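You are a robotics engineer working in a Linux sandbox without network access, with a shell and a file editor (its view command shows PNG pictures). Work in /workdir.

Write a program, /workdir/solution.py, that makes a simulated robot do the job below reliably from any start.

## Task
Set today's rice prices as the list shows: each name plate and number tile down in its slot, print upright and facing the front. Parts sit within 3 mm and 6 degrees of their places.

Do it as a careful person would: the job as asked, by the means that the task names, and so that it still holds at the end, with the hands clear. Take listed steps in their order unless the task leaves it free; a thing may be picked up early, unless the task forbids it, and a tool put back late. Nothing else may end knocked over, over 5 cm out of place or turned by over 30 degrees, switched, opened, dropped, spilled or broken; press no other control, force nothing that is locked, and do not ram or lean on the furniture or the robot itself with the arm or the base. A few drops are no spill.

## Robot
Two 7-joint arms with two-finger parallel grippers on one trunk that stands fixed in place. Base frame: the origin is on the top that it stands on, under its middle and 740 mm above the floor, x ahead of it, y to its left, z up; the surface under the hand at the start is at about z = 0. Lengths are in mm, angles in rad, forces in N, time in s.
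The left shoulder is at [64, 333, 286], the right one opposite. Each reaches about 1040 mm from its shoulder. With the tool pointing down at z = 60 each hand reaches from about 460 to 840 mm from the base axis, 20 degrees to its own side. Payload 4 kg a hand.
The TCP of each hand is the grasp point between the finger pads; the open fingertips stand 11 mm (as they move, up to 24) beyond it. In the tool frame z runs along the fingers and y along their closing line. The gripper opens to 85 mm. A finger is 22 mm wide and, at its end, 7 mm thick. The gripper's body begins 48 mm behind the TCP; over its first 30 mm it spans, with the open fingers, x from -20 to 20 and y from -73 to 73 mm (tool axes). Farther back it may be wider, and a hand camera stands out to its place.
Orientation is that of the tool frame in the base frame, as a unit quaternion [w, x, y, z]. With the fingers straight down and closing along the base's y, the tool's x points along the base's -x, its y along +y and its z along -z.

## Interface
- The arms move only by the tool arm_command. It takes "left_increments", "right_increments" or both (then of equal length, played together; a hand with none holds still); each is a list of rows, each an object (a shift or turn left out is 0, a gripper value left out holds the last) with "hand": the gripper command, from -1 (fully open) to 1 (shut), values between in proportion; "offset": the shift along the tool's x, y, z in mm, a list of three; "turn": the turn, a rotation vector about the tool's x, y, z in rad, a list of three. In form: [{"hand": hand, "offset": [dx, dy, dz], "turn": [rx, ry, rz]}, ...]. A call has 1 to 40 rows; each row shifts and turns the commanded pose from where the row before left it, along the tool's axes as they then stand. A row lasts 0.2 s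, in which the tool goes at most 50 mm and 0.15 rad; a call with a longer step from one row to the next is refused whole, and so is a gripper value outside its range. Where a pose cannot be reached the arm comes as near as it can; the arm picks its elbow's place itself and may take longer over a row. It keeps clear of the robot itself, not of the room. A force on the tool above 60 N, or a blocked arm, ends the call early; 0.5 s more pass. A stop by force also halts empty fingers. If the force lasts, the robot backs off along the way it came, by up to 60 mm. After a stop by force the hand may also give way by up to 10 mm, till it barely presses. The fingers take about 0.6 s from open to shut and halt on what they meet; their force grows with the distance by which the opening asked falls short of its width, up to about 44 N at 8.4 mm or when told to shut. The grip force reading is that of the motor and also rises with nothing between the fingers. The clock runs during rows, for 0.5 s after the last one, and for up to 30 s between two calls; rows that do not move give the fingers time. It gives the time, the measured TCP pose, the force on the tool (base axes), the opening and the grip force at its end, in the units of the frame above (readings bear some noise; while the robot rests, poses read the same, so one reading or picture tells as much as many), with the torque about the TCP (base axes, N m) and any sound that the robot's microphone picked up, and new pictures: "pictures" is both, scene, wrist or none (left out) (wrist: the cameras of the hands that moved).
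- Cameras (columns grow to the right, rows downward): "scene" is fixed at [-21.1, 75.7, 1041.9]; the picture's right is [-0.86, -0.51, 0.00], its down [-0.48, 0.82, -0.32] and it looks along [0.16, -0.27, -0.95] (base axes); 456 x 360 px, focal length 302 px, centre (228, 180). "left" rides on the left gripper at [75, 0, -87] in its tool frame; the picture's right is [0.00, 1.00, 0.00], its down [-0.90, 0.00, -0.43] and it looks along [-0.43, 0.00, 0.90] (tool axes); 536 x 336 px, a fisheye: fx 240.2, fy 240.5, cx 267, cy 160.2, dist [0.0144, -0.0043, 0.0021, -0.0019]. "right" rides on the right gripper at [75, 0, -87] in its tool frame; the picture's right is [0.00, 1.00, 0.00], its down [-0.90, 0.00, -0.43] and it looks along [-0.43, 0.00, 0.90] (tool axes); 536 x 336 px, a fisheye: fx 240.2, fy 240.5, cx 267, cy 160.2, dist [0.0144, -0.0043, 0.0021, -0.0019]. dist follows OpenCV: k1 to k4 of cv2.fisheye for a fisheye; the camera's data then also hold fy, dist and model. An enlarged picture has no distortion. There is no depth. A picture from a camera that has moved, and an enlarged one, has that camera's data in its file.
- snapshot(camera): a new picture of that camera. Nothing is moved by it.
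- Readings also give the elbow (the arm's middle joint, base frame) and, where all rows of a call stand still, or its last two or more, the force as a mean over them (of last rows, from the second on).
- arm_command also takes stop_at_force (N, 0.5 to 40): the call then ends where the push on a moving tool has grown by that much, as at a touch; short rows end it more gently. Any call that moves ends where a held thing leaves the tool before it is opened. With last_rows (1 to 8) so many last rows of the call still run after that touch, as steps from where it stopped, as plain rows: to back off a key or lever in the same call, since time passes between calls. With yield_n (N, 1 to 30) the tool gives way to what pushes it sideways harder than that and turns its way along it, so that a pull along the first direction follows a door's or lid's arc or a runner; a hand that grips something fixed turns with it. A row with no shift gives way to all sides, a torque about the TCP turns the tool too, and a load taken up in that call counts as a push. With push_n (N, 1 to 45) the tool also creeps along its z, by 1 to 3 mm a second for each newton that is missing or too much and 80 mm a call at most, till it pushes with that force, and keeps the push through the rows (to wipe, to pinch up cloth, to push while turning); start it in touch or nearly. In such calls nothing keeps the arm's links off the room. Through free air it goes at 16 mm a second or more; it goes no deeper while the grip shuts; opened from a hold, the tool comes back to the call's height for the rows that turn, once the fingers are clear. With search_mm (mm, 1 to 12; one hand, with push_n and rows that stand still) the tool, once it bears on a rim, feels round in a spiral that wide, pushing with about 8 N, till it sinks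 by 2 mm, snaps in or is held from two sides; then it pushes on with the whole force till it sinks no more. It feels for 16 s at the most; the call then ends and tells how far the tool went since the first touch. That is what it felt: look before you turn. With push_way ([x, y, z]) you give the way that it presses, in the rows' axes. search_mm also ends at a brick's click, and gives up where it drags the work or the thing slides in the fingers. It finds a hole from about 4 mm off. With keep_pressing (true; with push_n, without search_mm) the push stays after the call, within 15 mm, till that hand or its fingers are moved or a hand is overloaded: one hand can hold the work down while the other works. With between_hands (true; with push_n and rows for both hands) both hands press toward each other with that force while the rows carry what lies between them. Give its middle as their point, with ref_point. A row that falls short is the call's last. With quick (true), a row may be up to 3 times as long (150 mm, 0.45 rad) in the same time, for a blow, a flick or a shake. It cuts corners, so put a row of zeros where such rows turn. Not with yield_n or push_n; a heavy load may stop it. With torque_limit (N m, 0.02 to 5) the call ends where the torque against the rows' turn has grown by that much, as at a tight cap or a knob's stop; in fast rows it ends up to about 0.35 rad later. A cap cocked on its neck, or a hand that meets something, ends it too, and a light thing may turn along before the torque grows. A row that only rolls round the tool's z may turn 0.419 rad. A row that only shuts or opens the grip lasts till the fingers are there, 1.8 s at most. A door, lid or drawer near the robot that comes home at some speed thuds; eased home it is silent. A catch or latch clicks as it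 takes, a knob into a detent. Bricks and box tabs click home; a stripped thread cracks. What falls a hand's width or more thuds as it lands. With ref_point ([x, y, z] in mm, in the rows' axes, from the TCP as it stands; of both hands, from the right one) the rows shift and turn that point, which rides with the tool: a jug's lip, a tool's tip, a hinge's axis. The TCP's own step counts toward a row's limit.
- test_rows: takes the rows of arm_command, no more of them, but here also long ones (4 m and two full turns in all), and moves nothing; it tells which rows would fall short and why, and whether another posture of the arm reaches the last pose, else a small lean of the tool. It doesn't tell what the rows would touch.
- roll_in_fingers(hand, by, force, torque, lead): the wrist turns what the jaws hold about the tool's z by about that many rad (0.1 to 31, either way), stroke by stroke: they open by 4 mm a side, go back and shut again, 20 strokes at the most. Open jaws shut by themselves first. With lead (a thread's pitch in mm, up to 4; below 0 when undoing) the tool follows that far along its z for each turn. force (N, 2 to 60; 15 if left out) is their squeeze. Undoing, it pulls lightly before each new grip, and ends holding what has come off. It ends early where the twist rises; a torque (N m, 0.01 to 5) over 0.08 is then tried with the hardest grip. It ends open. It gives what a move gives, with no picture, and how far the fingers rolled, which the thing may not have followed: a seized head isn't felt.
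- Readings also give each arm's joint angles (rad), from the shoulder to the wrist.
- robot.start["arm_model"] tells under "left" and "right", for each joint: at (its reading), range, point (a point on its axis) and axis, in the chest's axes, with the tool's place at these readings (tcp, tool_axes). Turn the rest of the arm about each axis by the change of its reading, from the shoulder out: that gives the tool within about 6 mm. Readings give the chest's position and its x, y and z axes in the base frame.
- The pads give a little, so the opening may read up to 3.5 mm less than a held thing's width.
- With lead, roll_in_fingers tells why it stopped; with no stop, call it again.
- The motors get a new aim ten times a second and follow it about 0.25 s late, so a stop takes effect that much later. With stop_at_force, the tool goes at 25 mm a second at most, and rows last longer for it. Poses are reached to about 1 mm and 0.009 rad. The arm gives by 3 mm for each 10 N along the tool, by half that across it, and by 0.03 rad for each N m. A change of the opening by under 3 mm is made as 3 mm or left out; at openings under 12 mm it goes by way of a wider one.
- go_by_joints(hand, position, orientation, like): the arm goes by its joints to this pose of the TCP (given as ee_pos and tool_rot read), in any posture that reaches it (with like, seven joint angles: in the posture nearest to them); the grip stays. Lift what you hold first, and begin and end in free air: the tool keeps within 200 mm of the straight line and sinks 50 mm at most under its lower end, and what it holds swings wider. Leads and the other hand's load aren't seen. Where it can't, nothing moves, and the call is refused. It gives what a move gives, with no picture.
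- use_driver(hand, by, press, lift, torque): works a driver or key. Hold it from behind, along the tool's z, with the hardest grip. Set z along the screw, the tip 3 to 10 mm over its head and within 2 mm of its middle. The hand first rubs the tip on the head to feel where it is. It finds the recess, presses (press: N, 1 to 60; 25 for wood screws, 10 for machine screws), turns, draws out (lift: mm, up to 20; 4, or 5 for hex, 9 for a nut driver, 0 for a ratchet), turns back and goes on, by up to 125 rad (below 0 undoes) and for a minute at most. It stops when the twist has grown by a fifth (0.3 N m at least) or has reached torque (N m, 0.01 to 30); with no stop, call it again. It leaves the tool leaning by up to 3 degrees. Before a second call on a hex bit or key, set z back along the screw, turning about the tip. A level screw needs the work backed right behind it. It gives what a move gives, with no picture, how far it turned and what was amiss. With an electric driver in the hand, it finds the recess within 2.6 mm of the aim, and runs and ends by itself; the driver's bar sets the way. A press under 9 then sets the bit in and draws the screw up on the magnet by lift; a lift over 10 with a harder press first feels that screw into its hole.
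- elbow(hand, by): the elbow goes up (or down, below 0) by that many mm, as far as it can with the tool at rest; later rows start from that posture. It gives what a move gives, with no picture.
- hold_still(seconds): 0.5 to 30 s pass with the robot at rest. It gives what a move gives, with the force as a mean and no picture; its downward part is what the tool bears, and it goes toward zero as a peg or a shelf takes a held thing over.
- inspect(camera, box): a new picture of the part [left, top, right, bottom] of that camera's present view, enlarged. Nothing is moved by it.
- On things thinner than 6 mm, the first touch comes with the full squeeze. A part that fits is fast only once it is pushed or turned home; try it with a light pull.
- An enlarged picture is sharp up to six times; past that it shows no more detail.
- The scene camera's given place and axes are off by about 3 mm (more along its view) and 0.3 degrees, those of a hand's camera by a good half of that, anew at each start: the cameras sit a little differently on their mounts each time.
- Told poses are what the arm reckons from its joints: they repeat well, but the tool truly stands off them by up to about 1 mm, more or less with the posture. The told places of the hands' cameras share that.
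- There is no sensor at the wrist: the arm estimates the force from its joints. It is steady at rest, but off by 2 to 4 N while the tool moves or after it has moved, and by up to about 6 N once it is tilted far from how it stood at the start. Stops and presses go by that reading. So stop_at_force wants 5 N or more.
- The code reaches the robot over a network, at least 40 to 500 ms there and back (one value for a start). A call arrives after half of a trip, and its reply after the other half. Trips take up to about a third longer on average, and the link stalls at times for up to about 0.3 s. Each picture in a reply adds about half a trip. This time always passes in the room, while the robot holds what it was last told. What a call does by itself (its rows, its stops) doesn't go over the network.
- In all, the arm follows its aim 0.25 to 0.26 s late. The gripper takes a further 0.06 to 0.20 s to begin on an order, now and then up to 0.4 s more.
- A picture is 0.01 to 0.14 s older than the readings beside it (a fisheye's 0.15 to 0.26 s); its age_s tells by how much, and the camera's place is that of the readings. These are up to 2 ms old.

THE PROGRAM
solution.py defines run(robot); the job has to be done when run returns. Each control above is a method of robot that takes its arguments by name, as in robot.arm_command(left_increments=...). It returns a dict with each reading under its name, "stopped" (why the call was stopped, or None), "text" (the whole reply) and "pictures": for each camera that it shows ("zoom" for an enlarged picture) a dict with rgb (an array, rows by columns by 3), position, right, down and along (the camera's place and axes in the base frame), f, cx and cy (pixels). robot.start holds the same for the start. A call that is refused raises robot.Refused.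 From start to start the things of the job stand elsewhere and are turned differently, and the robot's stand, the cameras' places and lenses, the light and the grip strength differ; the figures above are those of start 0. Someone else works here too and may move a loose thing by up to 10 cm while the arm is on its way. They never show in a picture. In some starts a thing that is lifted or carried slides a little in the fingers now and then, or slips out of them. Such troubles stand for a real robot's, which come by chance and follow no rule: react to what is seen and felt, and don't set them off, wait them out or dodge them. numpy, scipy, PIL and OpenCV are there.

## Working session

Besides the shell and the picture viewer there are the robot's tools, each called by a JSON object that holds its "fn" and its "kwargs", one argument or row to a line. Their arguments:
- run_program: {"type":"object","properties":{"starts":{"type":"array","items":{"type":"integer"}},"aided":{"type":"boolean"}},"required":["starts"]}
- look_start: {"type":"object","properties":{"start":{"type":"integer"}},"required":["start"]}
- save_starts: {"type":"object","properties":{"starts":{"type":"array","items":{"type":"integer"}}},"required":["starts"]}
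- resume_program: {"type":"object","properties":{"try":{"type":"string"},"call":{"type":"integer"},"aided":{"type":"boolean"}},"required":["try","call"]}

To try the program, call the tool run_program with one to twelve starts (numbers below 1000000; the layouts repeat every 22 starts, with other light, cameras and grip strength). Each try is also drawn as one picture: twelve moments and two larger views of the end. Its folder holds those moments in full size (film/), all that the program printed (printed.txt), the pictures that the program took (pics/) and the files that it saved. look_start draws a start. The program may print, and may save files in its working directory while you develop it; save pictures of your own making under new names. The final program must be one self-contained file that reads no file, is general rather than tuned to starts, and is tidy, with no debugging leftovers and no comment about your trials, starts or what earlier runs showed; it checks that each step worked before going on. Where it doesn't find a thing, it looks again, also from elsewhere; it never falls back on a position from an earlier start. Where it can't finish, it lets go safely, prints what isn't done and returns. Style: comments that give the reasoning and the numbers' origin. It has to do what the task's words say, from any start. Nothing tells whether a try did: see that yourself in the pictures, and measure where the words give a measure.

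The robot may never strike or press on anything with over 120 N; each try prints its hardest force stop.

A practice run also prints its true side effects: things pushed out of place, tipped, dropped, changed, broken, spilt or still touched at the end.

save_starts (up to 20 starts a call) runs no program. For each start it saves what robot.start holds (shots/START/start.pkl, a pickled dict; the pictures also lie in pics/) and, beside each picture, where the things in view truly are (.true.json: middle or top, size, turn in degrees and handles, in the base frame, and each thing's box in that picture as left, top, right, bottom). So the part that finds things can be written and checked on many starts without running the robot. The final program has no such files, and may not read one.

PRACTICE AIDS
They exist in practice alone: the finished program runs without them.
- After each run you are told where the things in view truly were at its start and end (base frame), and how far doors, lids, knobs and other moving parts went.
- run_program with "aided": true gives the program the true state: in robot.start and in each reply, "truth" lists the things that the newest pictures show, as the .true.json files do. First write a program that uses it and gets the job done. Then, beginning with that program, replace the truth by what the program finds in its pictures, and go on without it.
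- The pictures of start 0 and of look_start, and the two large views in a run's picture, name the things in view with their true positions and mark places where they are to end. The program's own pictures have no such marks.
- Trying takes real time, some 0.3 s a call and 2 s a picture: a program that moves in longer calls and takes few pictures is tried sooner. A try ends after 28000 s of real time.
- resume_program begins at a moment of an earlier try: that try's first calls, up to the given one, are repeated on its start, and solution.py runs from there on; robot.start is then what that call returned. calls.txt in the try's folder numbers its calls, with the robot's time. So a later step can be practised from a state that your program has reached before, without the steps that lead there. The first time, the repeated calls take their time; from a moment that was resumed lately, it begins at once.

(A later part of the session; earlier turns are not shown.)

```bash
cd /workdir && cat src/i_plan.py src/g_grips.py
```

```text
# ---------------------------------------------------------------------------- planning
LIFT = 80.0    # a piece lifted by this has its foot 24 above its neighbours' tops


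def waiting(tool):
    """The tool drawn back along its fingers and LIFT higher. The camera's axis crosses the tool's
    70 ahead of the TCP, so from here it sees the place well."""
    far = backed(tool, LIFT / max(-tool[2, 2], 0.6))
    return raised(far, tool[2, 3] + LIFT - far[2, 3])


class Choice:
    """A way to do a step: with this hand and grip, from this waiting posture, at this socket if any,
    and with so much play between fingers and piece."""

    def __init__(self, cost=np.inf, hand=None, grip=None, posture=None, socket=None, play=ROOMY):
        self.cost, self.hand, self.grip, self.posture, self.socket, self.play = cost, hand, grip, posture, socket, play

    def __bool__(self):
        return self.hand is not None


class Planner:
    """The ways to bring one piece to one socket, with all else standing as it does now."""

    def __init__(self, world, piece, goal):
        self.world, self.piece, self.kind, self.goal = world, piece, piece.kind, goal
        self.boxes = world.boxes(but=piece)
        self.rooms = {hand: world.planning_room(hand) for hand in HANDS}
        self.known, self.passable = {}, {}    # what access and can_pass have found

    def access(self, hand, frame, grip, play=ROOMY):
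        """The waiting postures from which the hand can work on the piece in this pose, and their costs."""
        key, shut = (hand, (frame @ grip).tobytes()), pinched(self.kind, grip)
            self.known[key] = self.find_access(hand, frame @ grip, shut, shut + play)

    def find_access(self, hand, tool, shut, wide, rises=(0, 25, 60)):
        arm, room, nothing = self.world.arms[hand], self.rooms[hand], (np.zeros((0, 7)), np.zeros(0))
        # The hand comes from above, since unknown things may stand beside it.
        if tool[2, 2] > -0.4 or apply(tool, hand_shell(shut))[:, 2].min() < 0:
            return nothing
        down = arm.postures(tool)
        if not len(down):
            return nothing
        costs, free, good = arm.strain(down), room.clearance(down), np.ones(len(down), bool)
        for target in (raised(tool, LIFT), waiting(tool)):
            joints, there = arm.follow(down, target)
            good &= there & (arm.margin(joints) > 0.03) & (np.abs(joints - down).max(1) < 0.9)
            costs, free = np.maximum(costs, arm.strain(joints)), np.minimum(free, room.clearance(joints))
        good &= free > 4
        if not good.any():
            return nothing
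        spare = hand_gap(tool, wide, self.boxes, (0, 12, 35, 70))
        if spare < 0.3 or min(hand_gap(raised(tool, up), shut, self.boxes, [0]) for up in rises) < 0:
            return nothing
        return joints[good], costs[good] + 12 / free[good] + 3 * ramp(spare, 5, 0) + 4 * (1 + tool[2, 2])

    def at_socket(self, hand, socket, grip):
        return self.access(hand, self.world.seat(socket), grip)

    def is_free(self, socket):
        """Nothing is in the socket or lies across it."""
        way_in = shell([piece_box(raised(self.world.seat(socket), SOCKET + 2), self.kind)], THICK - 0.5)
        return outside(way_in, self.boxes).min() > 0

    def setting_grips(self):
        """The grips with which the piece can stand upright under the hand."""
        return [(cost, grip) for cost, grip in grips(self.kind) if grip[2, 2] < -0.4 and grip[2, 3] > 0]

    def direct(self, frame, socket):
        """The cheapest way to take the piece from this pose and set it into the socket."""
        best = Choice()
        for (cost, grip), hand in itertools.product(self.setting_grips(), HANDS):
            cost += 0.6 * (hand in self.world.parked) + self.failures(frame @ grip)
            if cost + 0.8 > best.cost:    # no posture costs less than 0.4
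                continue
            takes, take_costs = self.access(hand, frame, grip)
            puts, put_costs = self.at_socket(hand, socket, grip) if len(takes) else (takes, None)
            if len(puts):
                costs = cost + take_costs + (put_costs + 0.7 * np.abs(takes[:, None] - puts).max(2)).min(1)
                if costs.min() < best.cost:
                    best = Choice(costs.min(), hand, grip, takes[costs.argmin()])
        return best

    def failures(self, tool):
        """The cost for each failed grip that this one is like: 4, or 2 if only roughly or with the hand turned round."""
        return sum(2 + 2 * close_to(failed, tool, 12, 0.3) for failed in self.piece.failed if gap(failed, tool)[0] < 25
                   and np.all(np.abs(np.diag(inverse(failed) @ tool)) > 0.9))

    def free_sockets(self):
        """The goal and the piece's home first, then the others of its kind from near to far."""
        sockets = [socket for socket, (kind, _) in SOCKETS.items() if kind == self.kind and self.is_free(socket)]
        return sorted(sockets, key=lambda socket: (socket != self.piece.home) *
                      gap(self.world.seat(socket), self.world.seat(self.goal))[0])

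    def relays(self):
        """The free sockets from which a fresh grip can take the piece to the goal, with that step's cost."""
        steps = {socket: self.direct(self.world.seat(socket), self.goal) for socket in self.free_sockets()
                 if socket != self.goal}
        return {socket: steps[socket].cost for socket in sorted(steps, key=lambda s: steps[s].cost) if steps[socket]}

    def outlet(self, hand, grip):
        return self.setting(hand, grip, [self.goal]) or self.setting(hand, grip, self.relays)

    def setting(self, hand, grip, sockets):
        """The way into the first of the sockets that this hand gets to with this grip."""
        for socket in sockets if grip[2, 3] > 0 else ():
            postures, costs = self.at_socket(hand, socket, grip)
            if len(costs) and self.is_free(socket):
                costs = costs + 0.7 * np.abs(postures - self.world.joints(hand)).max(1)
                return Choice(costs.min(), hand, grip, postures[costs.argmin()], socket)
        return Choice()

    def receiving(self, giver, grip):
        """The grips with which the other hand can take the piece from this one, and then set it down."""
        hand = other_hand(giver)
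        for relayed, (_, other) in itertools.product((False, True), self.setting_grips()):
            if pinched(self.kind, other) == THICK and self.setting(hand, other, self.relays if relayed else [self.goal]) \
                    and hands_gap(self.kind, grip, other) > 4:
                yield other

    def can_pass(self, giver, grip):
        key = (giver, grip.tobytes())
        if key not in self.passable:
            self.passable[key] = not_empty(self.receiving(giver, grip))
        return self.passable[key]

    def returning(self, giver, grip):
        """The grips with which the other hand can take the piece only to give it back in a better grip."""
        for _, other in grips(self.kind):
            if pinched(self.kind, other) == THICK and hands_gap(self.kind, grip, other) > 4 \
                    and self.can_pass(other_hand(giver), other):
                yield other

    def onward(self, hand, grip):
        """The added cost of going on from this grip: 5 if the piece has to change hands twice."""
        if self.outlet(hand, grip) or self.can_pass(hand, grip):
            return 0
        return 5 if not_empty(self.returning(hand, grip)) else np.inf

    def taking(self):
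        """How to pick the piece up: for the goal, for a relay by another socket, or else in any way from
        which it gets there. The last ways cost 8 more, as they take several steps."""
        frame, best = self.world.where(self.piece), Choice()
        if len(self.piece.likely_flips()) == 1:
            best = self.direct(frame, self.goal)
            for socket, rest in self.relays.items() if best.cost > 8 else ():
                relayed = self.direct(frame, socket)
                relayed.cost += rest + 2
                best = min(best, relayed, key=lambda option: option.cost)
        if best.cost > 12:
            best = self.indirect(frame, grips(self.kind), ROOMY, best)
        if best.cost > 18:
            best = self.indirect(frame, makeshift_grips(self.kind, frame, self.world.chance), TIGHT, best)
        return best

    def indirect(self, frame, offered, play, best):
        """The cheapest of the offered grips, if it beats best, from which the piece gets to a socket or into
        the other hand, whichever way round its print turns out to be."""
        options = []
        for (cost, grip), hand in itertools.product(offered, HANDS):
            postures, costs = self.access(hand, frame, grip, play)
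            if len(costs):
                cost += 8 + costs.min() + self.failures(frame @ grip)
                options.append(Choice(cost, hand, grip, postures[costs.argmin()], play=play))
        for option in sorted(options, key=lambda option: option.cost)[:25]:
            if option.cost < best.cost:
                option.cost += max(self.onward(option.hand, flip @ option.grip) for flip in self.piece.likely_flips())
                best = min(best, option, key=lambda option: option.cost)
        return best

    def shifts(self, frame):
        """Level shifts, the best first, along which the piece at most rubs on things and which gain it room.
        With 50 all round any grip fits."""
        posts = [block(pose((*arm.column[0, :2], 0)), (170, 170, 300)) for arm in self.world.arms.values()]
        posts.append(block(pose(), (170, 170, 300)))    # the hand needs more room at the arms' and the mast's feet
        box = piece_box(frame, self.kind)
        core, outline = shell(grown([box], -2.5), 7), shell([box], 15)
        rubbing = min(outside(core, self.boxes).min() - 0.5, 0)
        low, high = self.world.bounds()

        def room(shift):
            return np.minimum(outside(outline + shift, self.boxes + posts), 50).mean()

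        gains = []
        for bearing in range(0, 360, 10):
            for length in range(5, 181, 5):
                shift = length * direction(bearing, 0)
                x, y = (frame[:3, 3] + shift)[:2]
                if outside(core + shift, self.boxes).min() < rubbing or not (60 < x < high[0] and low[1] + 90 < y < high[1] - 90):
                    break
                if length % 30 == 0:
                    gains.append((room(shift) - room(0) - length / 25, shift))
        return [shift for gain, shift in sorted(gains, key=lambda option: -option[0]) if gain > 2]

    def dragging(self):
        """How the shut fingertips can press on top of the piece and drag it: a choice and a shift."""
        frame, chance = self.world.where(self.piece), self.world.chance
        points, normals, _ = skin(self.kind, 7)
        normals = unit(normals) @ frame[:3, :3].T
        tops = np.flatnonzero(normals[:, 2] > 0.65)
        options = []
        for top in chance.choice(tops, 600) if len(tops) else ():
            if len(options) >= 60:
                break
            lean, point = chance.normal(size=3) * (0.45, 0.45, 0), points[top] * np.where(SIZE[self.kind] > THICK, 0.6, 1)
            tool = pose(apply(frame, point), lean) @ pose(turn=(0, 0, chance.uniform(0, 2 * np.pi))) @ pose(turn=(0, np.pi, 0))
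            corner = np.abs(normals[top] @ tool[:3, :2]) @ (11, 7)    # the tips' lowest corner is what touches
            tool = pose(corner * normals[top]) @ backed(tool, fingertip(0))
            for hand in HANDS:
                postures, costs = self.find_access(hand, tool, 0, 0, rises=[0])
                if len(costs):
                    cost = costs.min() + np.linalg.norm(point) / 8
                    options.append(Choice(cost, hand, inverse(frame) @ tool, postures[costs.argmin()]))
        options.sort(key=lambda option: option.cost)
        for shift, option in itertools.product(self.shifts(frame)[:80], options[:15]):
            arm, joints = self.world.arms[option.hand], option.posture[None]
            track = [pose(part * shift) @ frame @ option.grip for part in np.linspace(0, 1, 10)]
            for tool in track + [waiting(track[-1])]:
                joints, there = arm.follow(joints, tool)
                if not (there[0] and arm.margin(joints)[0] > 0.03 and self.rooms[option.hand].clearance(joints)[0] > 4
                        and hand_gap(tool, 0, self.boxes, (0, 30)) > 1):
                    break
            else:
                return option, shift
        return Choice(), None

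    def blocker(self):
        """A socketed neighbour that has to go before the piece can be taken, or None. More and more of
        the nearest are left out of account; the one with which a way opens is needed for sure."""
        outline = shell([piece_box(self.world.where(self.piece), self.kind)], 10)
        neighbours = [other for other in self.world.others(self.piece) if other.socket]
        neighbours.sort(key=lambda other: outside(outline, [piece_box(self.world.where(other), other.kind)]).mean())
        emptier = copy.copy(self.world)
        for other in neighbours[:6]:
            emptier.pieces = [piece for piece in emptier.pieces if piece is not other]
            if Planner(emptier, self.piece, self.goal).taking():
                return other
        return None

    def meeting(self, tool, back):
        """Postures in which the hand that holds the piece offers it, and the other hand waits so far back
        from this pose in the piece's frame. Each arm comes from its own side."""
        world, giver = self.world, self.piece.hand
        taker, tools = other_hand(giver), {giver: self.piece.grip, other_hand(giver): tool}
        wrists = unit(np.array([backed(tools[hand], 200)[:3, 3] for hand in HANDS]))
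        leftward = unit(wrists[0] - wrists[1])
        inward = unit(np.cross(leftward, np.cross(leftward, wrists.sum(0) + 1e-3)))
        own = pose_of_axes((0, 0, 0), inward, leftward, np.cross(inward, leftward))
        # The lower and the nearer the middle, the better; a piece that slips then has less far to fall.
        places = grid((330, 260, 400), (0, -110, 110), (250, 330, 420), (60, 90, 25, -10), (0, -30, 30))
        prices = np.abs(places - places[0]) @ (1 / 200, 1 / 300, 1 / 200, 1 / 100, 1 / 100)
        best = (np.inf, None, None)
        for price, (*at, dip, bearing) in sorted(zip(prices, places.tolist())):
            if price + 3 > best[0]:    # two postures hardly cost less than 3
                break
            frame = pose(at, (0, 0, np.radians(bearing))) @ pose(turn=(0, np.radians(dip), 0)) @ inverse(own)
            if not len(world.arms[taker].postures(frame @ tool)):
                continue
            cost, offer = world.best_posture(giver, [(price, frame @ tools[giver])], self.rooms[giver])
            if cost > best[0] or offer is None:
                continue
            arm, near = world.arms[taker], world.arms[taker].postures(frame @ tool)
            far, there = arm.follow(near, backed(frame @ tool, back))
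            free = np.minimum(world.room(taker, offer, close=True).clearance(near, world.load(taker)),
                              world.room(taker, offer).clearance(far, world.load(taker)) + 10)
            good = there & (arm.margin(far) > 0.05) & (np.abs(far - near).max(1) < 0.9) & (free > 20)
            costs = np.where(good, cost + np.maximum(arm.strain(near), arm.strain(far)) + 30 / np.maximum(free, 20), np.inf)
            if costs.min() < best[0]:
                best = (costs.min(), offer, far[costs.argmin()])
        return best[1:]


# ---------------------------------------------------------------------------- grips
# A grip is the tool's pose in the piece's frame.
PAD = 37.0    # the pads' length; they are 22 wide
# How much wider than the piece the fingers come and go: as much as the next row allows, or where room
# is short, twice the 2 mm by which a place may be off on each side.
ROOMY, TIGHT = 14.0, 8.0


def pinched(kind, grip):
    """The piece's size between the fingers."""
    return SIZE[kind][np.abs(grip[:3, 1]).argmax()]


def gape(kind, grip):
    return pinched(kind, grip) + ROOMY


@functools.cache
def hand_shell(opening):
    """Points on the hand, close enough together that no piece fits between them."""
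    return shell(hand_boxes(opening), THICK - 0.5)


def hand_gap(tool, opening, boxes, backs):
    """The least distance of the hand from the boxes, with the hand drawn back by each of backs."""
    points = apply(tool, np.concatenate([hand_shell(opening) - back * UP for back in backs]))
    near = [box for box in boxes if outside(points[::40], [box]).min() < 40]    # a rough sieve, for speed
    return outside(points, near).min()


@functools.cache
def grips(kind):
    """All ways to pinch a piece, as (cost, grip), the firmest first."""
    size, axes, found = SIZE[kind], np.eye(3), []

    def add(cost, point, closing, way, beyond):
        """The fingers point along way and end so far beyond the point."""
        grip = pose_of_axes(point + (beyond - fingertip(size @ closing)) * way, np.cross(closing, way), closing, way)
        if hand_gap(grip, gape(kind, grip), [piece_box(np.eye(4), kind)], [0]) > 3:
            found.extend((cost, flip @ grip) for flip in FLIPS)

    # By the faces, from the top or from an end. With the pads' middle 14 under the top, the fingertips
    # stay 11 above the socket. A shallow grip serves where there is no room for that.
    for edge, along in ((2, 0), (0, 2)):
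        spare = size[along] / 2 - 14
        for offset, depth, tilt in itertools.product((0, -spare, spare), (14, -2), np.radians(np.arange(-60, 61, 10))):
            way = np.sin(tilt) * axes[along] - np.cos(tilt) * axes[edge]
            cost = 0.3 * (edge == 0) + abs(offset) / 20 + 2.5 * (depth < 0) + tilt ** 2
            if depth > 0 or abs(tilt) < 0.6:
                add(cost, (size[edge] / 2 - depth) * axes[edge] + offset * axes[along], axes[1], way, PAD / 2)
    # By the edges, from a face or, leaning more, from an end. On a piece that lies flat the fingertips'
    # lower corner stops 1 above the table.
    for across, along in [(2, 0)] + ([(0, 2)] if size[0] < WIDE else []):
        spare = size[along] / 2 - 14
        for offset, tilt in itertools.product((0, -spare, spare), np.radians(np.arange(-90, 91, 15))):
            way = np.sin(tilt) * axes[along] + np.cos(tilt) * axes[1]
            add(3 + abs(offset) / 40, offset * axes[along], axes[across], way, 12)
            if abs(tilt) < 0.8:
                beyond = (THICK / 2 - 1 - 11 * abs(np.sin(tilt))) / np.cos(tilt)
                add(3.5 + abs(offset) / 40 + 3 * abs(tilt), offset * axes[along], axes[across], way, beyond)
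    return sorted(found, key=lambda option: option[0])


def makeshift_grips(kind, frame, chance):
    """Random grips from above, as (cost, grip), for a piece in a tight place. The pads' tips lie somewhere
    on the sides to be pinched; 70 square mm of a pad, a strip 3 mm deep, is the least that may hold."""
    half, found = SIZE[kind] / 2, []
    pad = grid(np.arange(-10, 11, 2), [0], 0.5 - np.arange(1, PAD + 1))    # from the tip's middle; 2 square mm each
    for closing in np.eye(3)[half < WIDE / 2]:
        down = -frame[2, :3] + chance.normal(size=(400, 3)) * chance.random((400, 1)) * 0.6
        for way, tip in zip(unit(down * (1 - closing)), chance.uniform(-half, half, (400, 3)) * (1 - closing)):
            side = closing * chance.choice((-1, 1))
            grip = pose_of_axes(tip, np.cross(side, way), side, way)
            touching = [point for point in apply(grip, pad) if np.all(np.abs(point) < half)]
            if 2 * len(touching) > 70:
                cost = 3 + 300 / len(touching) + np.linalg.norm(np.mean(touching, axis=0)) / 30
                found.append((cost, backed(grip, fingertip(2 * half @ closing))))
    return [(cost, grip) for cost, grip in found
            if hand_gap(grip, pinched(kind, grip) + TIGHT, [piece_box(np.eye(4), kind)], [0]) > 2]


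def hands_gap(kind, one, other):
    """How near two hands come while each, open, comes to or leaves the piece that the other holds."""
    return min(hand_gap(moving, gape(kind, moving), placed(holding, hand_boxes(pinched(kind, holding))), (0, 20, 50))
               for moving, holding in ((one, other), (other, one)))
```

```bash
cd /workdir && cat src/k_job.py
```

```text
# ---------------------------------------------------------------------------- the job
ROUNDS = 4            # how often the list is gone through at most
PATIENCE = 20000.0    # real seconds after which no more steps are begun; the robot is stopped after 28000


class Job(Surveyor):
    """The steps that bring a piece nearer to its slot, each with its check, and their order."""

    def __init__(self, robot):
        super().__init__(robot)
        self.deadline = time.monotonic() + PATIENCE

    def measure(self, hand, socket):
        """Renew the socket's place from close by, which also cancels the arm's own error of about 1 mm.
        Edges that fit have a support of 0.5 or more, but for deep shade or a grazing view. In doubt, wide
        views have to agree with the new place, or else with the old one. Returns the picture."""
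        owner, joints = socket[0], self.joints(hand)
        old = self.frames[owner]
        picture = self.zoom(hand, apply(self.seat(socket), grid((-90, 90), (-75, 75), (-18, 28))))
        new, support = self.thing(owner).settle([picture], old, 6, self.boxes(but=owner))
        if support < 0.5 or not close_to(new, old, 5, 0.03):
            self.find_again(owner, hand)
            if support < FAINT or not close_to(new, self.frames[owner], 5, 0.03):
                new = old
            if not close_to(new, self.frames[owner], 5, 0.03):
                raise Trouble(f"the {NAMES[owner]} was not where it had been")
            self.go(hand, joints)
        self.frames[owner] = new
        return picture

    def shows_top(self, picture, piece):
        """Whether the piece's colour shows where its top should be, or that place is hidden."""
        tone = top_tone(picture, piece.kind, self.where(piece))
        return tone is None or tone_gap(shades(piece.tone), tone).min() < 0.25

    def is_there(self, hand, piece):
        if piece.socket:
            return self.shows_top(self.measure(hand, piece.socket), piece)
        picture = self.zoom(hand, shell(grown([piece_box(piece.frame, piece.kind)], 15), 200))
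        return self.fit(piece, self.clues(piece, [picture]), piece.frame, (1, 1, 1, 0.02, 0.02, 0.02))[1] > FOUND / 3

    def pinch(self, hand, piece, grip):
        """Bring the open fingers round the piece, by feel and lined up anew 40 before it, and shut them."""
        frame, begin, opening = self.where(piece), self.tool(hand), self.opening(hand)
        tool = frame @ grip
        try:
            for back in (40, 0):
                if self.feel(hand, backed(tool, back)) > 3:
                    raise Trouble("the fingers met something on their way to it")
                if back:
                    self.reach(hand, backed(tool, back), within=1.0)
            self.rows(hand, [{"hand": 1}, {}])
            if not self.holds(hand, piece.kind, grip):
                raise Trouble("the fingers missed it")
        except Trouble:
            piece.doubt(frame, grip)
            self.set_opening(hand, opening)
            self.glide(hand, backed(self.tool(hand), 40), begin)
            raise
        # The pads centre the piece; in their plane the grip is as the tool has come to stand.
        missed = apply(inverse(tool), self.tool(hand)[:3, 3]) * (1, 0, 1)
        piece.hand, piece.grip, piece.socket = hand, grip @ pose(missed), None

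    def lift(self, hand, tool):
        """Rise to this pose, even if the piece slips out on the way."""
        try:
            self.reach(hand, tool)
        except Trouble:
            self.glide(hand, tool)
            raise

    def take(self, piece, choice):
        hand, grip = choice.hand, choice.grip
        self.set_opening(hand, pinched(piece.kind, grip) + choice.play)
        self.go(hand, choice.posture)
        if not self.is_there(hand, piece):
            piece.doubt(self.where(piece), grip)
            raise Trouble("it was not where it had been")
        self.pinch(hand, piece, grip)
        self.lift(hand, raised(self.tool(hand), LIFT))

    def drag(self, piece, choice, shift):
        """Press on the piece and draw it along. 8 N is twice the force reading's drift."""
        hand, frame = choice.hand, self.where(piece)
        self.set_opening(hand, 0)
        self.go(hand, choice.posture)
        piece.rest(frame, lost=True)
        try:
            if self.feel(hand, backed(frame @ choice.grip, -2)) > 8:
                raise Trouble("the fingers met something on their way to it")
            piece.frame = pose(shift) @ frame
            self.glide(hand, self.tool(hand), pose(shift) @ self.tool(hand), speed=30, push_n=8, push_way=self.down(hand))
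        finally:
            self.glide(hand, backed(self.tool(hand), 30), waiting(self.tool(hand)))

    def insert(self, hand, seated):
        """Lower the piece by feel; tells whether it is in. On the rim or its lead-in the tool stops
        10 or more above its aim, while a piece that has slid in the fingers makes up to about 5.
        A mere brush with the lead-in stops it too, so it feels twice before it searches."""
        def is_in():
            return self.tool(hand)[2, 3] < seated[2, 3] + 6.5

        self.reach(hand, raised(seated, LIFT), raised(seated, SOCKET + 16), within=0.8)
        for _ in range(2):
            self.feel(hand, raised(seated, -3))
            if is_in():
                return True
        self.rows(hand, [{}] * 3, push_n=10, push_way=self.down(hand), search_mm=4)
        return is_in()

    def let_go(self, piece, socket=None):
        hand, frame, wide = piece.hand, self.where(piece), gape(piece.kind, piece.grip)
        piece.rest(frame, socket, lost=socket is None)
        self.rows(hand, [{"hand": 1 - 2 * wide / WIDE}, {}])
        self.reach(hand, backed(self.tool(hand), 40), waiting(self.tool(hand)))

    def put(self, piece, choice):
        hand, socket = choice.hand, choice.socket
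        self.go(hand, choice.posture)
        self.measure(hand, socket)
        seated = self.seat(socket) @ piece.grip
        try:
            if not self.insert(hand, seated):
                piece.shaky = True
                raise Trouble("it did not go into the socket")
        except Trouble:
            self.lift(hand, raised(seated, LIFT))
            raise
        self.let_go(piece, socket)
        if not self.shows_top(self.zoom(hand, shell([piece_box(self.seat(socket), piece.kind)], 100)), piece):
            piece.rest(self.seat(socket), lost=True)
            raise Trouble("it does not stand in the socket")

    def gauge(self, piece, hands):
        """Measure the grip with these hands' cameras; tells whether the piece was made out. It can only
        have slid and turned in the pads' plane; whatever else the pictures show is the arms' own error."""
        frame = self.where(piece)
        box = piece_box(frame, piece.kind)
        pictures = [self.zoom(hand, shell(grown([box], 18), 200)) for hand in hands]
        clues = [held_clue(picture, box, piece.density) for picture in pictures]
        closing = np.rint(np.abs(piece.grip[:3, 1]))
        free = np.r_[1 - closing, closing]

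        def slide(seen):
            change = inverse(frame) @ seen
            return np.r_[change[:3, 3], turn_of(change)] * free

        def merit(fit):
            """Seen edge on, a piece fits many poses nearly alike. So each of the first 20 mm of sliding,
            or of turning at 30 from the middle, has to better the mark by 0.012."""
            return fit[1] - 0.012 * min(np.linalg.norm(slide(fit[0]) * np.repeat((1, 30), 3)), 20)

        seen, sure = max((self.fit(piece, clues, guess, np.repeat((1.5, 0.01), 3) * (1 + 2 * free))
                          for guess in [frame] + slid(clues, piece.kind, frame, free)), key=merit)
        if sure < FAINT:
            return False
        piece.grip = inverse(nudged(np.eye(4), slide(seen))) @ piece.grip
        if len(piece.likely_flips()) > 1:
            piece.learn(sum(against_flips(picture, piece.kind, seen, ()) for picture in pictures))
        return True

    def meet(self, piece, planner, tools, back):
        """Bring the other hand to wait before the first of these poses at the piece that it gets to."""
        giver = piece.hand
        for tool in tools:
            offer, wait = planner.meeting(tool, back)
            if offer is not None:
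                self.go(giver, offer)
                self.travel(other_hand(giver), wait)
                return tool
        raise NoWay("the hands find no place to meet")

    def show(self, piece, planner):
        """Show the piece to the other hand's camera, since a hand's own sees it edge on. Chance has a
        say in the view, so that a second one differs from the first."""
        other = other_hand(piece.hand)
        hiding = placed(piece.grip, hand_boxes(self.opening(piece.hand)))
        face = grid(*[np.linspace(-half, half, 7) for half in SIZE[piece.kind] / 2 * (1, 0, 1)])
        options = []
        for side, roll, lean in itertools.product((-1, 1), np.arange(4) * np.pi / 2, (-0.45, 0.45)):
            camera = backed(pose(turn=(side * np.pi / 2, 0, 0)) @ pose(turn=(0, 0, roll)) @ pose(turn=(lean, 0, 0)), 220)
            rays = face - camera[:3, 3]
            hidden = np.mean(np.min([crossing(box, camera[:3, 3], rays) for box in hiding], axis=0) < 1)
            options.append((hidden + 0.1 * side + 0.3 * self.chance.random(), camera @ AIM @ inverse(self.eye[other])))
        self.set_opening(other, WIDE)
        piece.shaky = False    # if the look fails, the next touch has to tell
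        self.meet(piece, planner, [tool for _, tool in sorted(options, key=lambda option: option[0])], 0)
        if not self.gauge(piece, [other]):
            raise Trouble("it cannot be made out in the fingers")
        if len(piece.likely_flips()) > 1:    # take the likeliest way round; the last look at the board will tell
            piece.against[1:] += 6

    def hand_over(self, piece, planner):
        giver, taker, held = piece.hand, other_hand(piece.hand), piece.grip
        self.set_opening(taker, THICK + 14)
        offered = itertools.chain(first(12, planner.receiving(giver, held)), first(12, planner.returning(giver, held)))
        grip = self.meet(piece, planner, offered, 100)
        self.gauge(piece, HANDS)
        if hands_gap(piece.kind, piece.grip, grip) < 2:
            piece.shaky = True
            raise Trouble("it has slid in the fingers")
        self.pinch(taker, piece, grip)
        try:
            self.rows(giver, [{"hand": 1 - 2 * gape(piece.kind, held) / WIDE}, {}])
        finally:
            self.lift(giver, backed(self.tool(giver), 100))

    def bare_spots(self, piece):
        """Places on the table, and costs that are low where nothing stands within 90: no known thing or lost
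        piece, and in each picture of the overview only wood of an even tone. A carton's is like it, but uneven."""
        spots = grid(np.arange(140, 440, 20), np.arange(*self.bounds()[:, 1], 20), [0])
        around = (spots[:, None] + grid(np.arange(-90, 91, 15), np.arange(-90, 91, 15), [0])).reshape(-1, 3)
        lost = [piece_box(other.frame, other.kind) for other in self.pieces if other.lost]
        known = grown(sum(self.first_scenery[0], []), 10)
        total = views = 0
        for picture in self.overview:
            seen = picture.sees(around, known).reshape(len(spots), -1)
            tone = picture.tone_at(around).reshape(len(spots), -1, 3)
            mean = (tone * seen[..., None]).sum(1, keepdims=True) / (seen.sum(1)[:, None, None] + 1e-9)
            uneven = np.linalg.norm(tone - mean, axis=2) + tone_gap(mean, WOOD)
            total, views = total + (uneven * seen).mean(1), views + seen.mean(1)
        unevenness = (total + 0.1) / (views + 0.2)    # a place that is hardly seen counts as uneven
        return spots, 30 * unevenness + 20 * ramp(outside(spots, self.boxes(but=piece) + lost), 90, 0)

    def lay_down(self, piece):
        """Lower the piece onto a bare place on the table, best a near one."""
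        hand, (spots, costs) = piece.hand, self.bare_spots(piece)
        costs += np.abs(spots[:, 1] - self.where(piece)[1, 3]) / 400
        choices = [(cost, pose(spot + 220 * UP, (0, 0, roll)) @ pose(turn=(0, np.pi, 0)))
                   for cost, spot in zip(costs, spots) for roll in np.arange(4) * np.pi / 2]
        joints = self.best_posture(hand, choices, self.planning_room(hand))[1]
        if joints is None:
            raise NoWay("there is no room to lay it down")
        self.go(hand, joints)
        self.feel(hand, raised(self.tool(hand), -220))
        self.let_go(piece)

    def put_down(self, piece):
        """Let go safely: in any free socket, or else on the table."""
        with contextlib.suppress(Trouble):
            planner = Planner(self, piece, piece.home)
            choice = planner.setting(piece.hand, piece.grip, planner.free_sockets())
            if choice and len(piece.likely_flips()) == 1:
                self.put(piece, choice)
        for _ in range(3):
            with contextlib.suppress(Trouble):
                if piece.hand:
                    self.lay_down(piece)

    def set_aside(self, other, piece, goal):
        """Move the other piece to a socket that is a hand's width, 130, from this one and from its goal."""
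        box = piece_box(self.where(piece), piece.kind)
        sockets = [socket for socket in Planner(self, other, self.goal(other)).free_sockets() if socket != other.socket
                   and all(gap(self.seat(socket), frame)[0] > 130 for frame in (box[0], self.seat(goal)))]
        way_up = [piece_box(raised(self.where(other), rise), other.kind) for rise in (0, HEIGHT)]
        if sockets:
            self.place(other, sockets[0])
        if outside(shell([box], 5), way_up).min() < 4:    # it may have leant on the other
            piece.rest(box[0], lost=True)
        if other.socket not in sockets:
            raise Hopeless(f"the {other} is in its way")

    def free(self, piece, planner):
        """Make room round a piece that no grip gets at. One that lies on top of something falls if it
        is dragged off, so for that one this is the last resort."""
        choice, shift = planner.dragging()
        blocker = None if choice and piece.frame[2, 3] < 20 else planner.blocker()
        if not (choice or blocker):
            raise Hopeless("no grip gets at it, and it cannot be dragged out")
        return self.set_aside(blocker, piece, planner.goal) if blocker else self.drag(piece, choice, shift)

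    def advance(self, piece, goal):
        """Do the next step for this piece, whatever state it is in."""
        if piece.lost:
            return self.search(piece)
        planner = Planner(self, piece, goal)
        if piece.hand and (piece.shaky or len(piece.likely_flips()) > 1):
            return self.show(piece, planner)
        if piece.hand:
            choice = planner.outlet(piece.hand, piece.grip)
            return self.put(piece, choice) if choice else self.hand_over(piece, planner)
        for other in self.pieces:
            if other.socket == goal:
                return self.set_aside(other, piece, goal)
        choice = planner.taking()
        if piece.socket and not (choice and planner.is_free(goal)):
            raise Hopeless("there is no way to its slot")
        return self.take(piece, choice) if choice else self.free(piece, planner)

    def place(self, piece, goal):
        """A piece takes two steps, or about six after a slip; 40 leave room for several mishaps. After
        the same trouble for the third time the piece has to wait for the next round."""
        troubles = []
        for _ in range(40):
            if piece.socket == goal or time.monotonic() > self.deadline:
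                break
            try:
                self.advance(piece, goal)
            except MISHAPS as trouble:
                print(f"{piece}: {trouble}")
                troubles += [] if isinstance(trouble, Slip) else [str(trouble)[:30]]
                if isinstance(trouble, Hopeless) or troubles.count(str(trouble)[:30]) == 3:
                    break
        if piece.hand:
            self.put_down(piece)

    def stands_right(self, picture, piece):
        """Whether the picture shows the piece in its slot, and its print no other way than it should be.
        What was known of the print before counts for 12 rows at most, half of a clear view's."""
        clues, others = self.clues(piece, [picture]), self.boxes(but=piece)
        known = np.minimum(piece.against - piece.against[0], 12)
        for lean in (0, -0.08, 0.08):    # as far as the slot's play of 0.9 lets it lean
            seat = self.seat(piece.socket) @ pose(-23 * UP, (lean, 0, 0)) @ pose(23 * UP)
            frame = piece_model(piece.kind).align([picture], seat, (5, 0, 14, 0, 0.12, 0), others)
            frame, sure = self.fit(piece, clues, frame, (2, 0.5, 2, 0.01, 0.03, 0.01))
            against = known + against_flips(picture, piece.kind, frame, others)
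            if sure > FOUND and is_seated(frame, seat) and against[0] + 8 < against[1:].min():
                return True
        return False

    def check(self):
        """Look at the board from its front, from up to four places. A piece that none of them shows
        upright in its slot counts as lost, and so gets a closer look in the next round."""
        doubtful = [piece for piece in self.wanted if piece.socket and piece.socket[0] == "board"]
        board = self.thing("board")
        outline = shell(placed(self.frames["board"], board.boxes), 100)
        for hand in HANDS:
            self.set_opening(hand, WIDE)
        for hand in first(4, self.views(outline.mean(0), 290, self.front_ways("board", (50, 60, 40, 68)))):
            picture = self.zoom(hand, outline)
            frame, support = board.settle([picture], self.frames["board"], 6)
            if support > 0.42:
                self.frames["board"] = frame
                doubtful = [piece for piece in doubtful if not self.stands_right(picture, piece)]
            if not doubtful:
                return
        for piece in doubtful:
            print(f"{piece}: it is not seen to stand right")
            piece.rest(self.where(piece), lost=True)

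    def goal(self, piece):
        return ("board", self.wanted.index(piece)) if piece in self.wanted else piece.home

    def undone(self):
        """The pieces that are not where they belong. Strays come first, as they may be in the way. Then,
        from the low step up, no set piece is taller than the next, so the hand has most room."""
        pieces = [piece for piece in self.pieces if piece.socket != self.goal(piece)]
        return sorted(pieces, key=lambda piece: (piece.socket is not None, self.goal(piece)))

    def work(self):
        self.survey()
        for _ in range(ROUNDS):
            tried = []    # one that was set, but then set aside for another, gets a new turn in the same round
            while pieces := [piece for piece in self.undone() if piece not in tried]:
                self.place(pieces[0], self.goal(pieces[0]))
                tried += [pieces[0]] if pieces[0] in self.undone() else []
            with contextlib.suppress(*MISHAPS):
                self.check()
                if not self.undone():
                    return

    def finish(self):
        """Let go of whatever is still held, and take the hands clear."""
        for piece in self.pieces:
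            if piece.hand:
                self.put_down(piece)
        for hand in sorted(HANDS, key=lambda hand: hand in self.parked):
            with contextlib.suppress(Trouble):
                self.park(hand)

    def report(self):
        if not self.wanted:
            print("Not done: no piece has been set.")
        for piece in self.undone():
            owner, number = self.goal(piece)
            print(f"Not done: the {piece} is not seen to stand in slot {number + 1} of the {NAMES[owner]}.")
        if self.wanted and not self.undone():
            print("All prices are set.")
```

```bash
cd /workdir && head -8 runs/032_start45/out.txt; for s in 40 46 47 48 49 50 51 52 53 54 55; do grep -o "match.*" runs/032_start$s/out.txt; done; cat src/j_survey.py | sed -n 1,190p
```

```text
[88s c45 p11] survey [('list', array([ 634.98, -238.57,    0.47,  -87.29])), ('board', array([ 322.16, -220.74,    0.36,  -85.99])), ('tile', array([ 432.85, -499.91,   -0.26,  -88.1 ])), ('plate', array([212.86,  86.09,  -0.29, -77.92]))] match [0, 1, 3, 3, 8, 7, 1, 6, 0, 2, 2, 4] gaps [0.2  0.1  0.23 0.08 0.08 0.06 0.07 0.06 0.04 0.09 0.04 0.07]
[88s c45 p11] mounts ['[ 0.2 -0.3 -0.3] [ 0. -0.  0.]', '[0.5 0.3 2. ] [-0.  0.  0.]']
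[88s c45 p11] --- take plate from seat 1 right cost 2.0 grip at [-1.  0. 20.] way [ 0.17 -0.   -0.98] closing [-0. -1.  0.]
[102s c50 p12] measure ('plate', 0) moved [-0.5 -0.5  0.2] [ 0.   0.  -0.2] support 0.61
[102s c50 p12]   top 0.13 | true white rice plate [-0.5  0.7  0.1] tilt 0/0
[104s c51 p12]   feel short 1.0 [-0.6 -0.6 -0.5] [-0.4  0.3  0.2] f [0.0, -1.7, 1.9] None
[110s c55 p12]   feel short 0.3 [ 0.3  0.1 -0.2] [-0.1 -0.2  0.3] f [0.0, -0.4, 1.8] None
[113s c57 p12] put ('board', 0) right
match [1, 1, 3, 3, 8, 0, 0, 6, 7, 2, 2, 4] gaps [0.12 0.06 0.33 0.05 0.06 0.03 0.13 0.03 0.04 0.11 0.05 0.17]
match [1, 1, 3, 3, 8, 7, 0, 6, 0, 2, 2, 4] gaps [0.36 0.16 0.28 0.09 0.1  0.05 0.15 0.11 0.07 0.35 0.1  0.15]
match [1, 1, 3, 3, 8, 0, 0, 6, 7, 2, 2, 4] gaps [0.06 0.02 0.04 0.05 0.06 0.04 0.05 0.06 0.04 0.1  0.07 0.15]
match [1, 1, 3, 3, 8, 0, 0, 6, 7, 2, 2, 4] gaps [0.02 0.09 0.1  0.02 0.05 0.03 0.08 0.02 0.05 0.11 0.03 0.14]
match [1, 1, 3, 3, 8, 0, 0, 6, 7, 2, 2, 4] gaps [0.07 0.05 0.29 0.06 0.07 0.05 0.15 0.05 0.05 0.1  0.06 0.12]
match [1, 1, 3, 3, 8, 0, 0, 6, 7, 2, 2, 4] gaps [0.02 0.04 0.03 0.03 0.06 0.03 0.05 0.01 0.05 0.07 0.06 0.14]
match [1, 1, 3, 3, 8, 0, 0, 6, 7, 2, 2, 4] gaps [0.05 0.1  0.06 0.05 0.05 0.04 0.07 0.02 0.05 0.11 0.02 0.08]
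match [1, 1, 3, 3, 8, 7, 0, 6, 0, 2, 2, 4] gaps [0.06 0.17 0.26 0.03 0.04 0.06 0.09 0.03 0.22 0.07 0.04 0.04]
match [1, 1, 3, 3, 8, 7, 0, 6, 0, 2, 2, 4] gaps [0.08 0.06 0.14 0.04 0.07 0.04 0.16 0.06 0.07 0.11 0.08 0.15]
match [1, 1, 3, 3, 8, 0, 0, 6, 7, 2, 2, 4] gaps [0.15 0.09 0.18 0.09 0.06 0.06 0.18 0.07 0.06 0.11 0.08 0.12]
match [1, 1, 3, 3, 8, 7, 0, 6, 0, 2, 2, 4] gaps [0.01 0.04 0.08 0.03 0.06 0.03 0.05 0.01 0.04 0.12 0.04 0.16]
# ---------------------------------------------------------------------------- surveying and searching
WAYS = [direction(0, 90)] + [direction(bearing, dip) for bearing in range(0, 360, 30) for dip in (75, 62, 50, 35)]
FROM_ABOVE = [(5 * (1 + way[2]), way) for way in WAYS if way[2] < -0.7]
# Where to look for each thing: about this x, within so many mm of it and degrees of facing the robot.
AREAS = {"list": (580, 180, 30), "board": (320, 220, 36), "tile": (320, 260, 54), "plate": (320, 260, 54)}
NAMES = {"list": "list", "board": "board", "tile": "tile holder", "plate": "plate holder"}
# A chance likeness is marked under 0.25; a thing that is there 0.4 to 0.8, and a piece 0.5 or more in good light.
FAINT, FOUND, PLAIN = 0.26, 0.33, 0.36


def is_seated(frame, seat):
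    """A socket's play keeps a piece that is down in it within the task's 3 mm and 6 degrees. One that is
    caught on the rim is at least 6 too high and 0.12 rad aslant. The limits lie in between, and beyond
    what a picture errs by (2.5 mm, 0.04 rad)."""
    return close_to(frame, seat, 4.5, 0.085)


class Surveyor(World):
    """Finds the things, reads the list, and searches for lost pieces."""

    def __init__(self, robot):
        super().__init__(robot)
        self.lookouts, self.overview, self.album = {}, [], []    # postures and pictures from before the work
        self.cells, self.wanted, self.usual, self.first_scenery = [], [], [], None

    def look_out(self):
        """Take the overview, which also tells each camera's colour cast."""
        for hand in HANDS:    # up and back is away from the list, which leans the other way
            tool = self.tool(hand)
            tool[0, 3], tool[2, 3] = min(tool[0, 3], 310), 410
            self.glide(hand, tool, speed=200, rest=2)
        self.lookouts = {hand: self.joints(hand) for hand in HANDS}
        self.overview = [self.snapshot(camera) for camera in CAMERAS]
        for camera, picture in zip(CAMERAS, self.overview):
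            self.cast[camera] = picture.cast = colour_cast(picture)

    def study(self, pictures):
        """Find the things, beginning with these pictures, and look at each from close by."""
        self.frames, self.parked, self.album = {}, set(), pictures
        for owner, (x, depth, yaw_span) in AREAS.items():
            self.find(owner, self.album, flat_pose(x, 0, -np.pi / 2), (depth, 800), yaw_span)
        for hand in HANDS:
            self.calibrate(hand)
        self.read_list()
        for kind in BASES:
            self.read_holder(kind)
        self.match()
        self.learn_scenery()

    def survey(self):
        """Up to three tries: from the overview, and then from places along the table that chance varies.
        The scene camera may be 15 off at the table, too much for finding things by their edges."""
        self.look_out()
        for attempt in range(3):
            try:
                places = self.chance.normal(grid([330], (-450, -150, 150, 450)), 30)
                return self.study(list(self.from_above(places)) if attempt else self.overview[1:])
            except MISHAPS as trouble:
                print(trouble)
        raise Hopeless("the survey has failed three times")

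    def from_above(self, places):
        """For each place (x, y) a picture from high above it."""
        for x, y in places:
            for hand in first(1, self.views(np.array([x, y, 0]), 500, FROM_ABOVE)):
                yield self.snapshot(hand)

    def find(self, owner, pictures, middle, extent, yaw_span):
        """Find a thing within extent of the pose middle. While in doubt, add pictures from elsewhere."""
        more = self.from_above(middle[:2, 3] + grid((-0.3, 0.3), (0, -0.55, 0.55)) * extent)
        while True:
            frame, sure = self.thing(owner).find(pictures, middle, extent, yaw_span, self.boxes(but=owner))
            added = None if sure > PLAIN else next(more, None)
            if added is None:
                break
            pictures.append(added)
        if sure < FAINT:
            raise Trouble(f"the {NAMES[owner]} is not to be seen")
        self.frames[owner] = frame

    def find_again(self, owner, hand):
        """A thing may have been moved by 100 and turned."""
        last = self.frames[owner]
        self.find(owner, [self.snapshot(hand), *self.from_above([last[:2, 3]])], last, (130, 130), 45)

    def close_up(self, hand, points):
        self.album.append(self.zoom(hand, points))
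        return self.album[-1]

    def calibrate(self, hand):
        """A camera sits a few mm off its told place, more than the slots' lead-in. Views of the board
        with the hand turned three ways tell the camera's place from the board's."""
        board, start = self.thing("board"), self.frames["board"]
        rims, sightings = shell(placed(start, RIM_BOXES), 50), []
        for roll in (0, 90, 180):
            for _ in first(2, self.views(rims.mean(0), 270, FROM_ABOVE, [hand], (roll - 22, roll, roll + 22))):
                picture = self.close_up(hand, rims)
                frame, _ = board.settle([picture], start, 12)
                frame, support = board.polish([picture], frame, (3, 3, 3, 0.01, 0.01, 0.01))
                if support > 0.45:
                    sightings += board.sight([picture], frame, 3.0, ())
                    sightings[-1].lock(frame, 0.6)
                    break
        if len(sightings) < 2:
            raise Trouble(f"the {hand} camera does not make out the board")
        # Expected sizes: the board stands level on the table; the mount's errors are as the manual says.
        scale = np.array([10, 10, 0.5, 0.0005, 0.0005, 0.05, 1.8, 1.8, 1.8, 0.003, 0.003, 0.003])

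        def poses(change):
            return nudged(start, (change * scale)[:6]), nudged(np.eye(4), (change * scale)[6:])

        def misfit(change, firm):    # the edges of one view share that view's pose error, so they count less
            frame, mount = poses(change)
            return np.concatenate([0.3 * seen.misfit(frame, seen.picture.told @ mount, firm)
                                   for seen in sightings] + [change])

        rough = least_squares(misfit, np.zeros(12), args=(True,)).x
        self.frames["board"], self.mount[hand] = poses(least_squares(misfit, rough, args=(False,)).x)

    def front_ways(self, owner, dips):
        """Ways to look at a thing: best squarely at its front, at the first dip."""
        facing = np.degrees(yaw_of(self.frames[owner])) + 90
        return [(abs(aside) / 25 + abs(dip - dips[0]) / 20, direction(facing + aside, dip))
                for aside in (0, -25, 25, -50, 50, -75, 75) for dip in dips]

    def read_list(self):
        """Each cell's tone, from the margins beside its print."""
        sheet = list_thing()
        margins = np.array([on_sheet(grid((left + 4, left + 7, right - 7, right - 4), np.linspace(low + 4, top - 4, 15)))
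                            for left, right, low, top in CELLS])
        middle = apply(self.frames["list"], margins.mean((0, 1)))
        for hand in first(4, self.views(middle, 430, self.front_ways("list", (40, 30, 55)), rolls=(-90, 90))):
            picture = self.close_up(hand, apply(self.frames["list"], on_sheet(grid((-150, 215), (-5, 280)))))
            frame, _ = sheet.settle([picture], self.frames["list"], 12)
            frame, support = sheet.polish([picture], frame, (3, 3, 3, 0.02, 0.01, 0.02))
            seen = [points[picture.sees(points)] for points in apply(frame, margins)]
            if support > 0.55 and min(map(len, seen)) >= 20:
                self.cells = [np.median(picture.tone_at(points), axis=0) for points in seen]
                return
            self.find_again("list", hand)
        raise Trouble("the list cannot be read")

    def read_holder(self, kind):
        holder, pieces = self.thing(kind), [piece for piece in self.pieces if piece.kind == kind]
        for _ in range(2):
            middle = apply(self.frames[kind], 38 * UP)
            for hand in first(2, self.views(middle, 290, self.front_ways(kind, (60, 72, 85)))):
                picture = self.close_up(hand, shell(placed(self.frames[kind], holder.boxes), 100))
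                frame, support = holder.settle([picture], self.frames[kind], 12, self.boxes(but=kind))
                found = [top_tone(picture, kind, frame @ SOCKETS[piece.socket][1]) for piece in pieces]
                if support > 0.5 and all(tone is not None for tone in found):
                    self.frames[kind] = frame
                    for piece, tone in zip(pieces, found):
                        piece.tone = tone
                    return
                self.find_again(kind, hand)
        raise Trouble(f"the pieces in the {NAMES[kind]} cannot be made out")

    def match(self):
        """Give each cell its own piece. A piece's tone lies within about 0.15 of one of its cell's shades."""
        gaps = np.array([[tone_gap(piece.tone, cell) + 100 * (piece.kind != kind) for piece in self.pieces]
                         for cell, (kind, _) in zip(self.cells, SLOTS)])
        chosen = [self.pieces[number] for number in linear_sum_assignment(gaps ** 2)[1]]
        if any(tone_gap(shades(cell), piece.tone).min() > 0.3 for cell, piece in zip(self.cells, chosen)):
            raise Trouble("the pieces' colours do not match the list")
        self.wanted = chosen
        for piece in self.pieces:
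            paints = [piece.tone] + [cell for cell, wanted in zip(self.cells, self.wanted) if wanted is piece]
            piece.density = tone_density(np.concatenate([shades(tone) for tone in paints]), (1, 2, 2.4))

    def scenery(self, but=None):
        """What pictures should show but for this piece, as groups of boxes and their tone densities."""
        groups = [placed(self.frames[owner], boxes) for owner, boxes in (
            ("list", grown(LIST_BOXES[:1], 3)), ("list", grown(LIST_BOXES[1:], 2)), ("board", STEP_BOXES),
            ("board", grown(RIM_BOXES, 1)), ("plate", BODIES["plate"]), ("tile", BODIES["tile"]))]
        pieces = self.others(but)
        return (groups + [[piece_box(self.where(piece), piece.kind)] for piece in pieces],
                self.usual + [piece.density for piece in pieces])

    def learn_scenery(self):
        """The tones of the table with its clutter, and of the six groups that are not pieces."""
        groups, _ = self.scenery()
        labels = np.concatenate([picture.render(groups)[1].ravel() for picture in self.album])
        seen = np.concatenate([picture.tones().reshape(-1, 3) for picture in self.album])
        self.usual = [tone_density(seen[labels == label], (1.5, 0.8, 0.8)) for label in range(7)]
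        self.usual[1] += sum(piece.density for piece in self.wanted)    # the sheet shows the pieces' likenesses
        self.first_scenery = self.scenery()

    # ------------------------------------------------------------------------ loose pieces
    def clues(self, piece, pictures, scenery=None):
```

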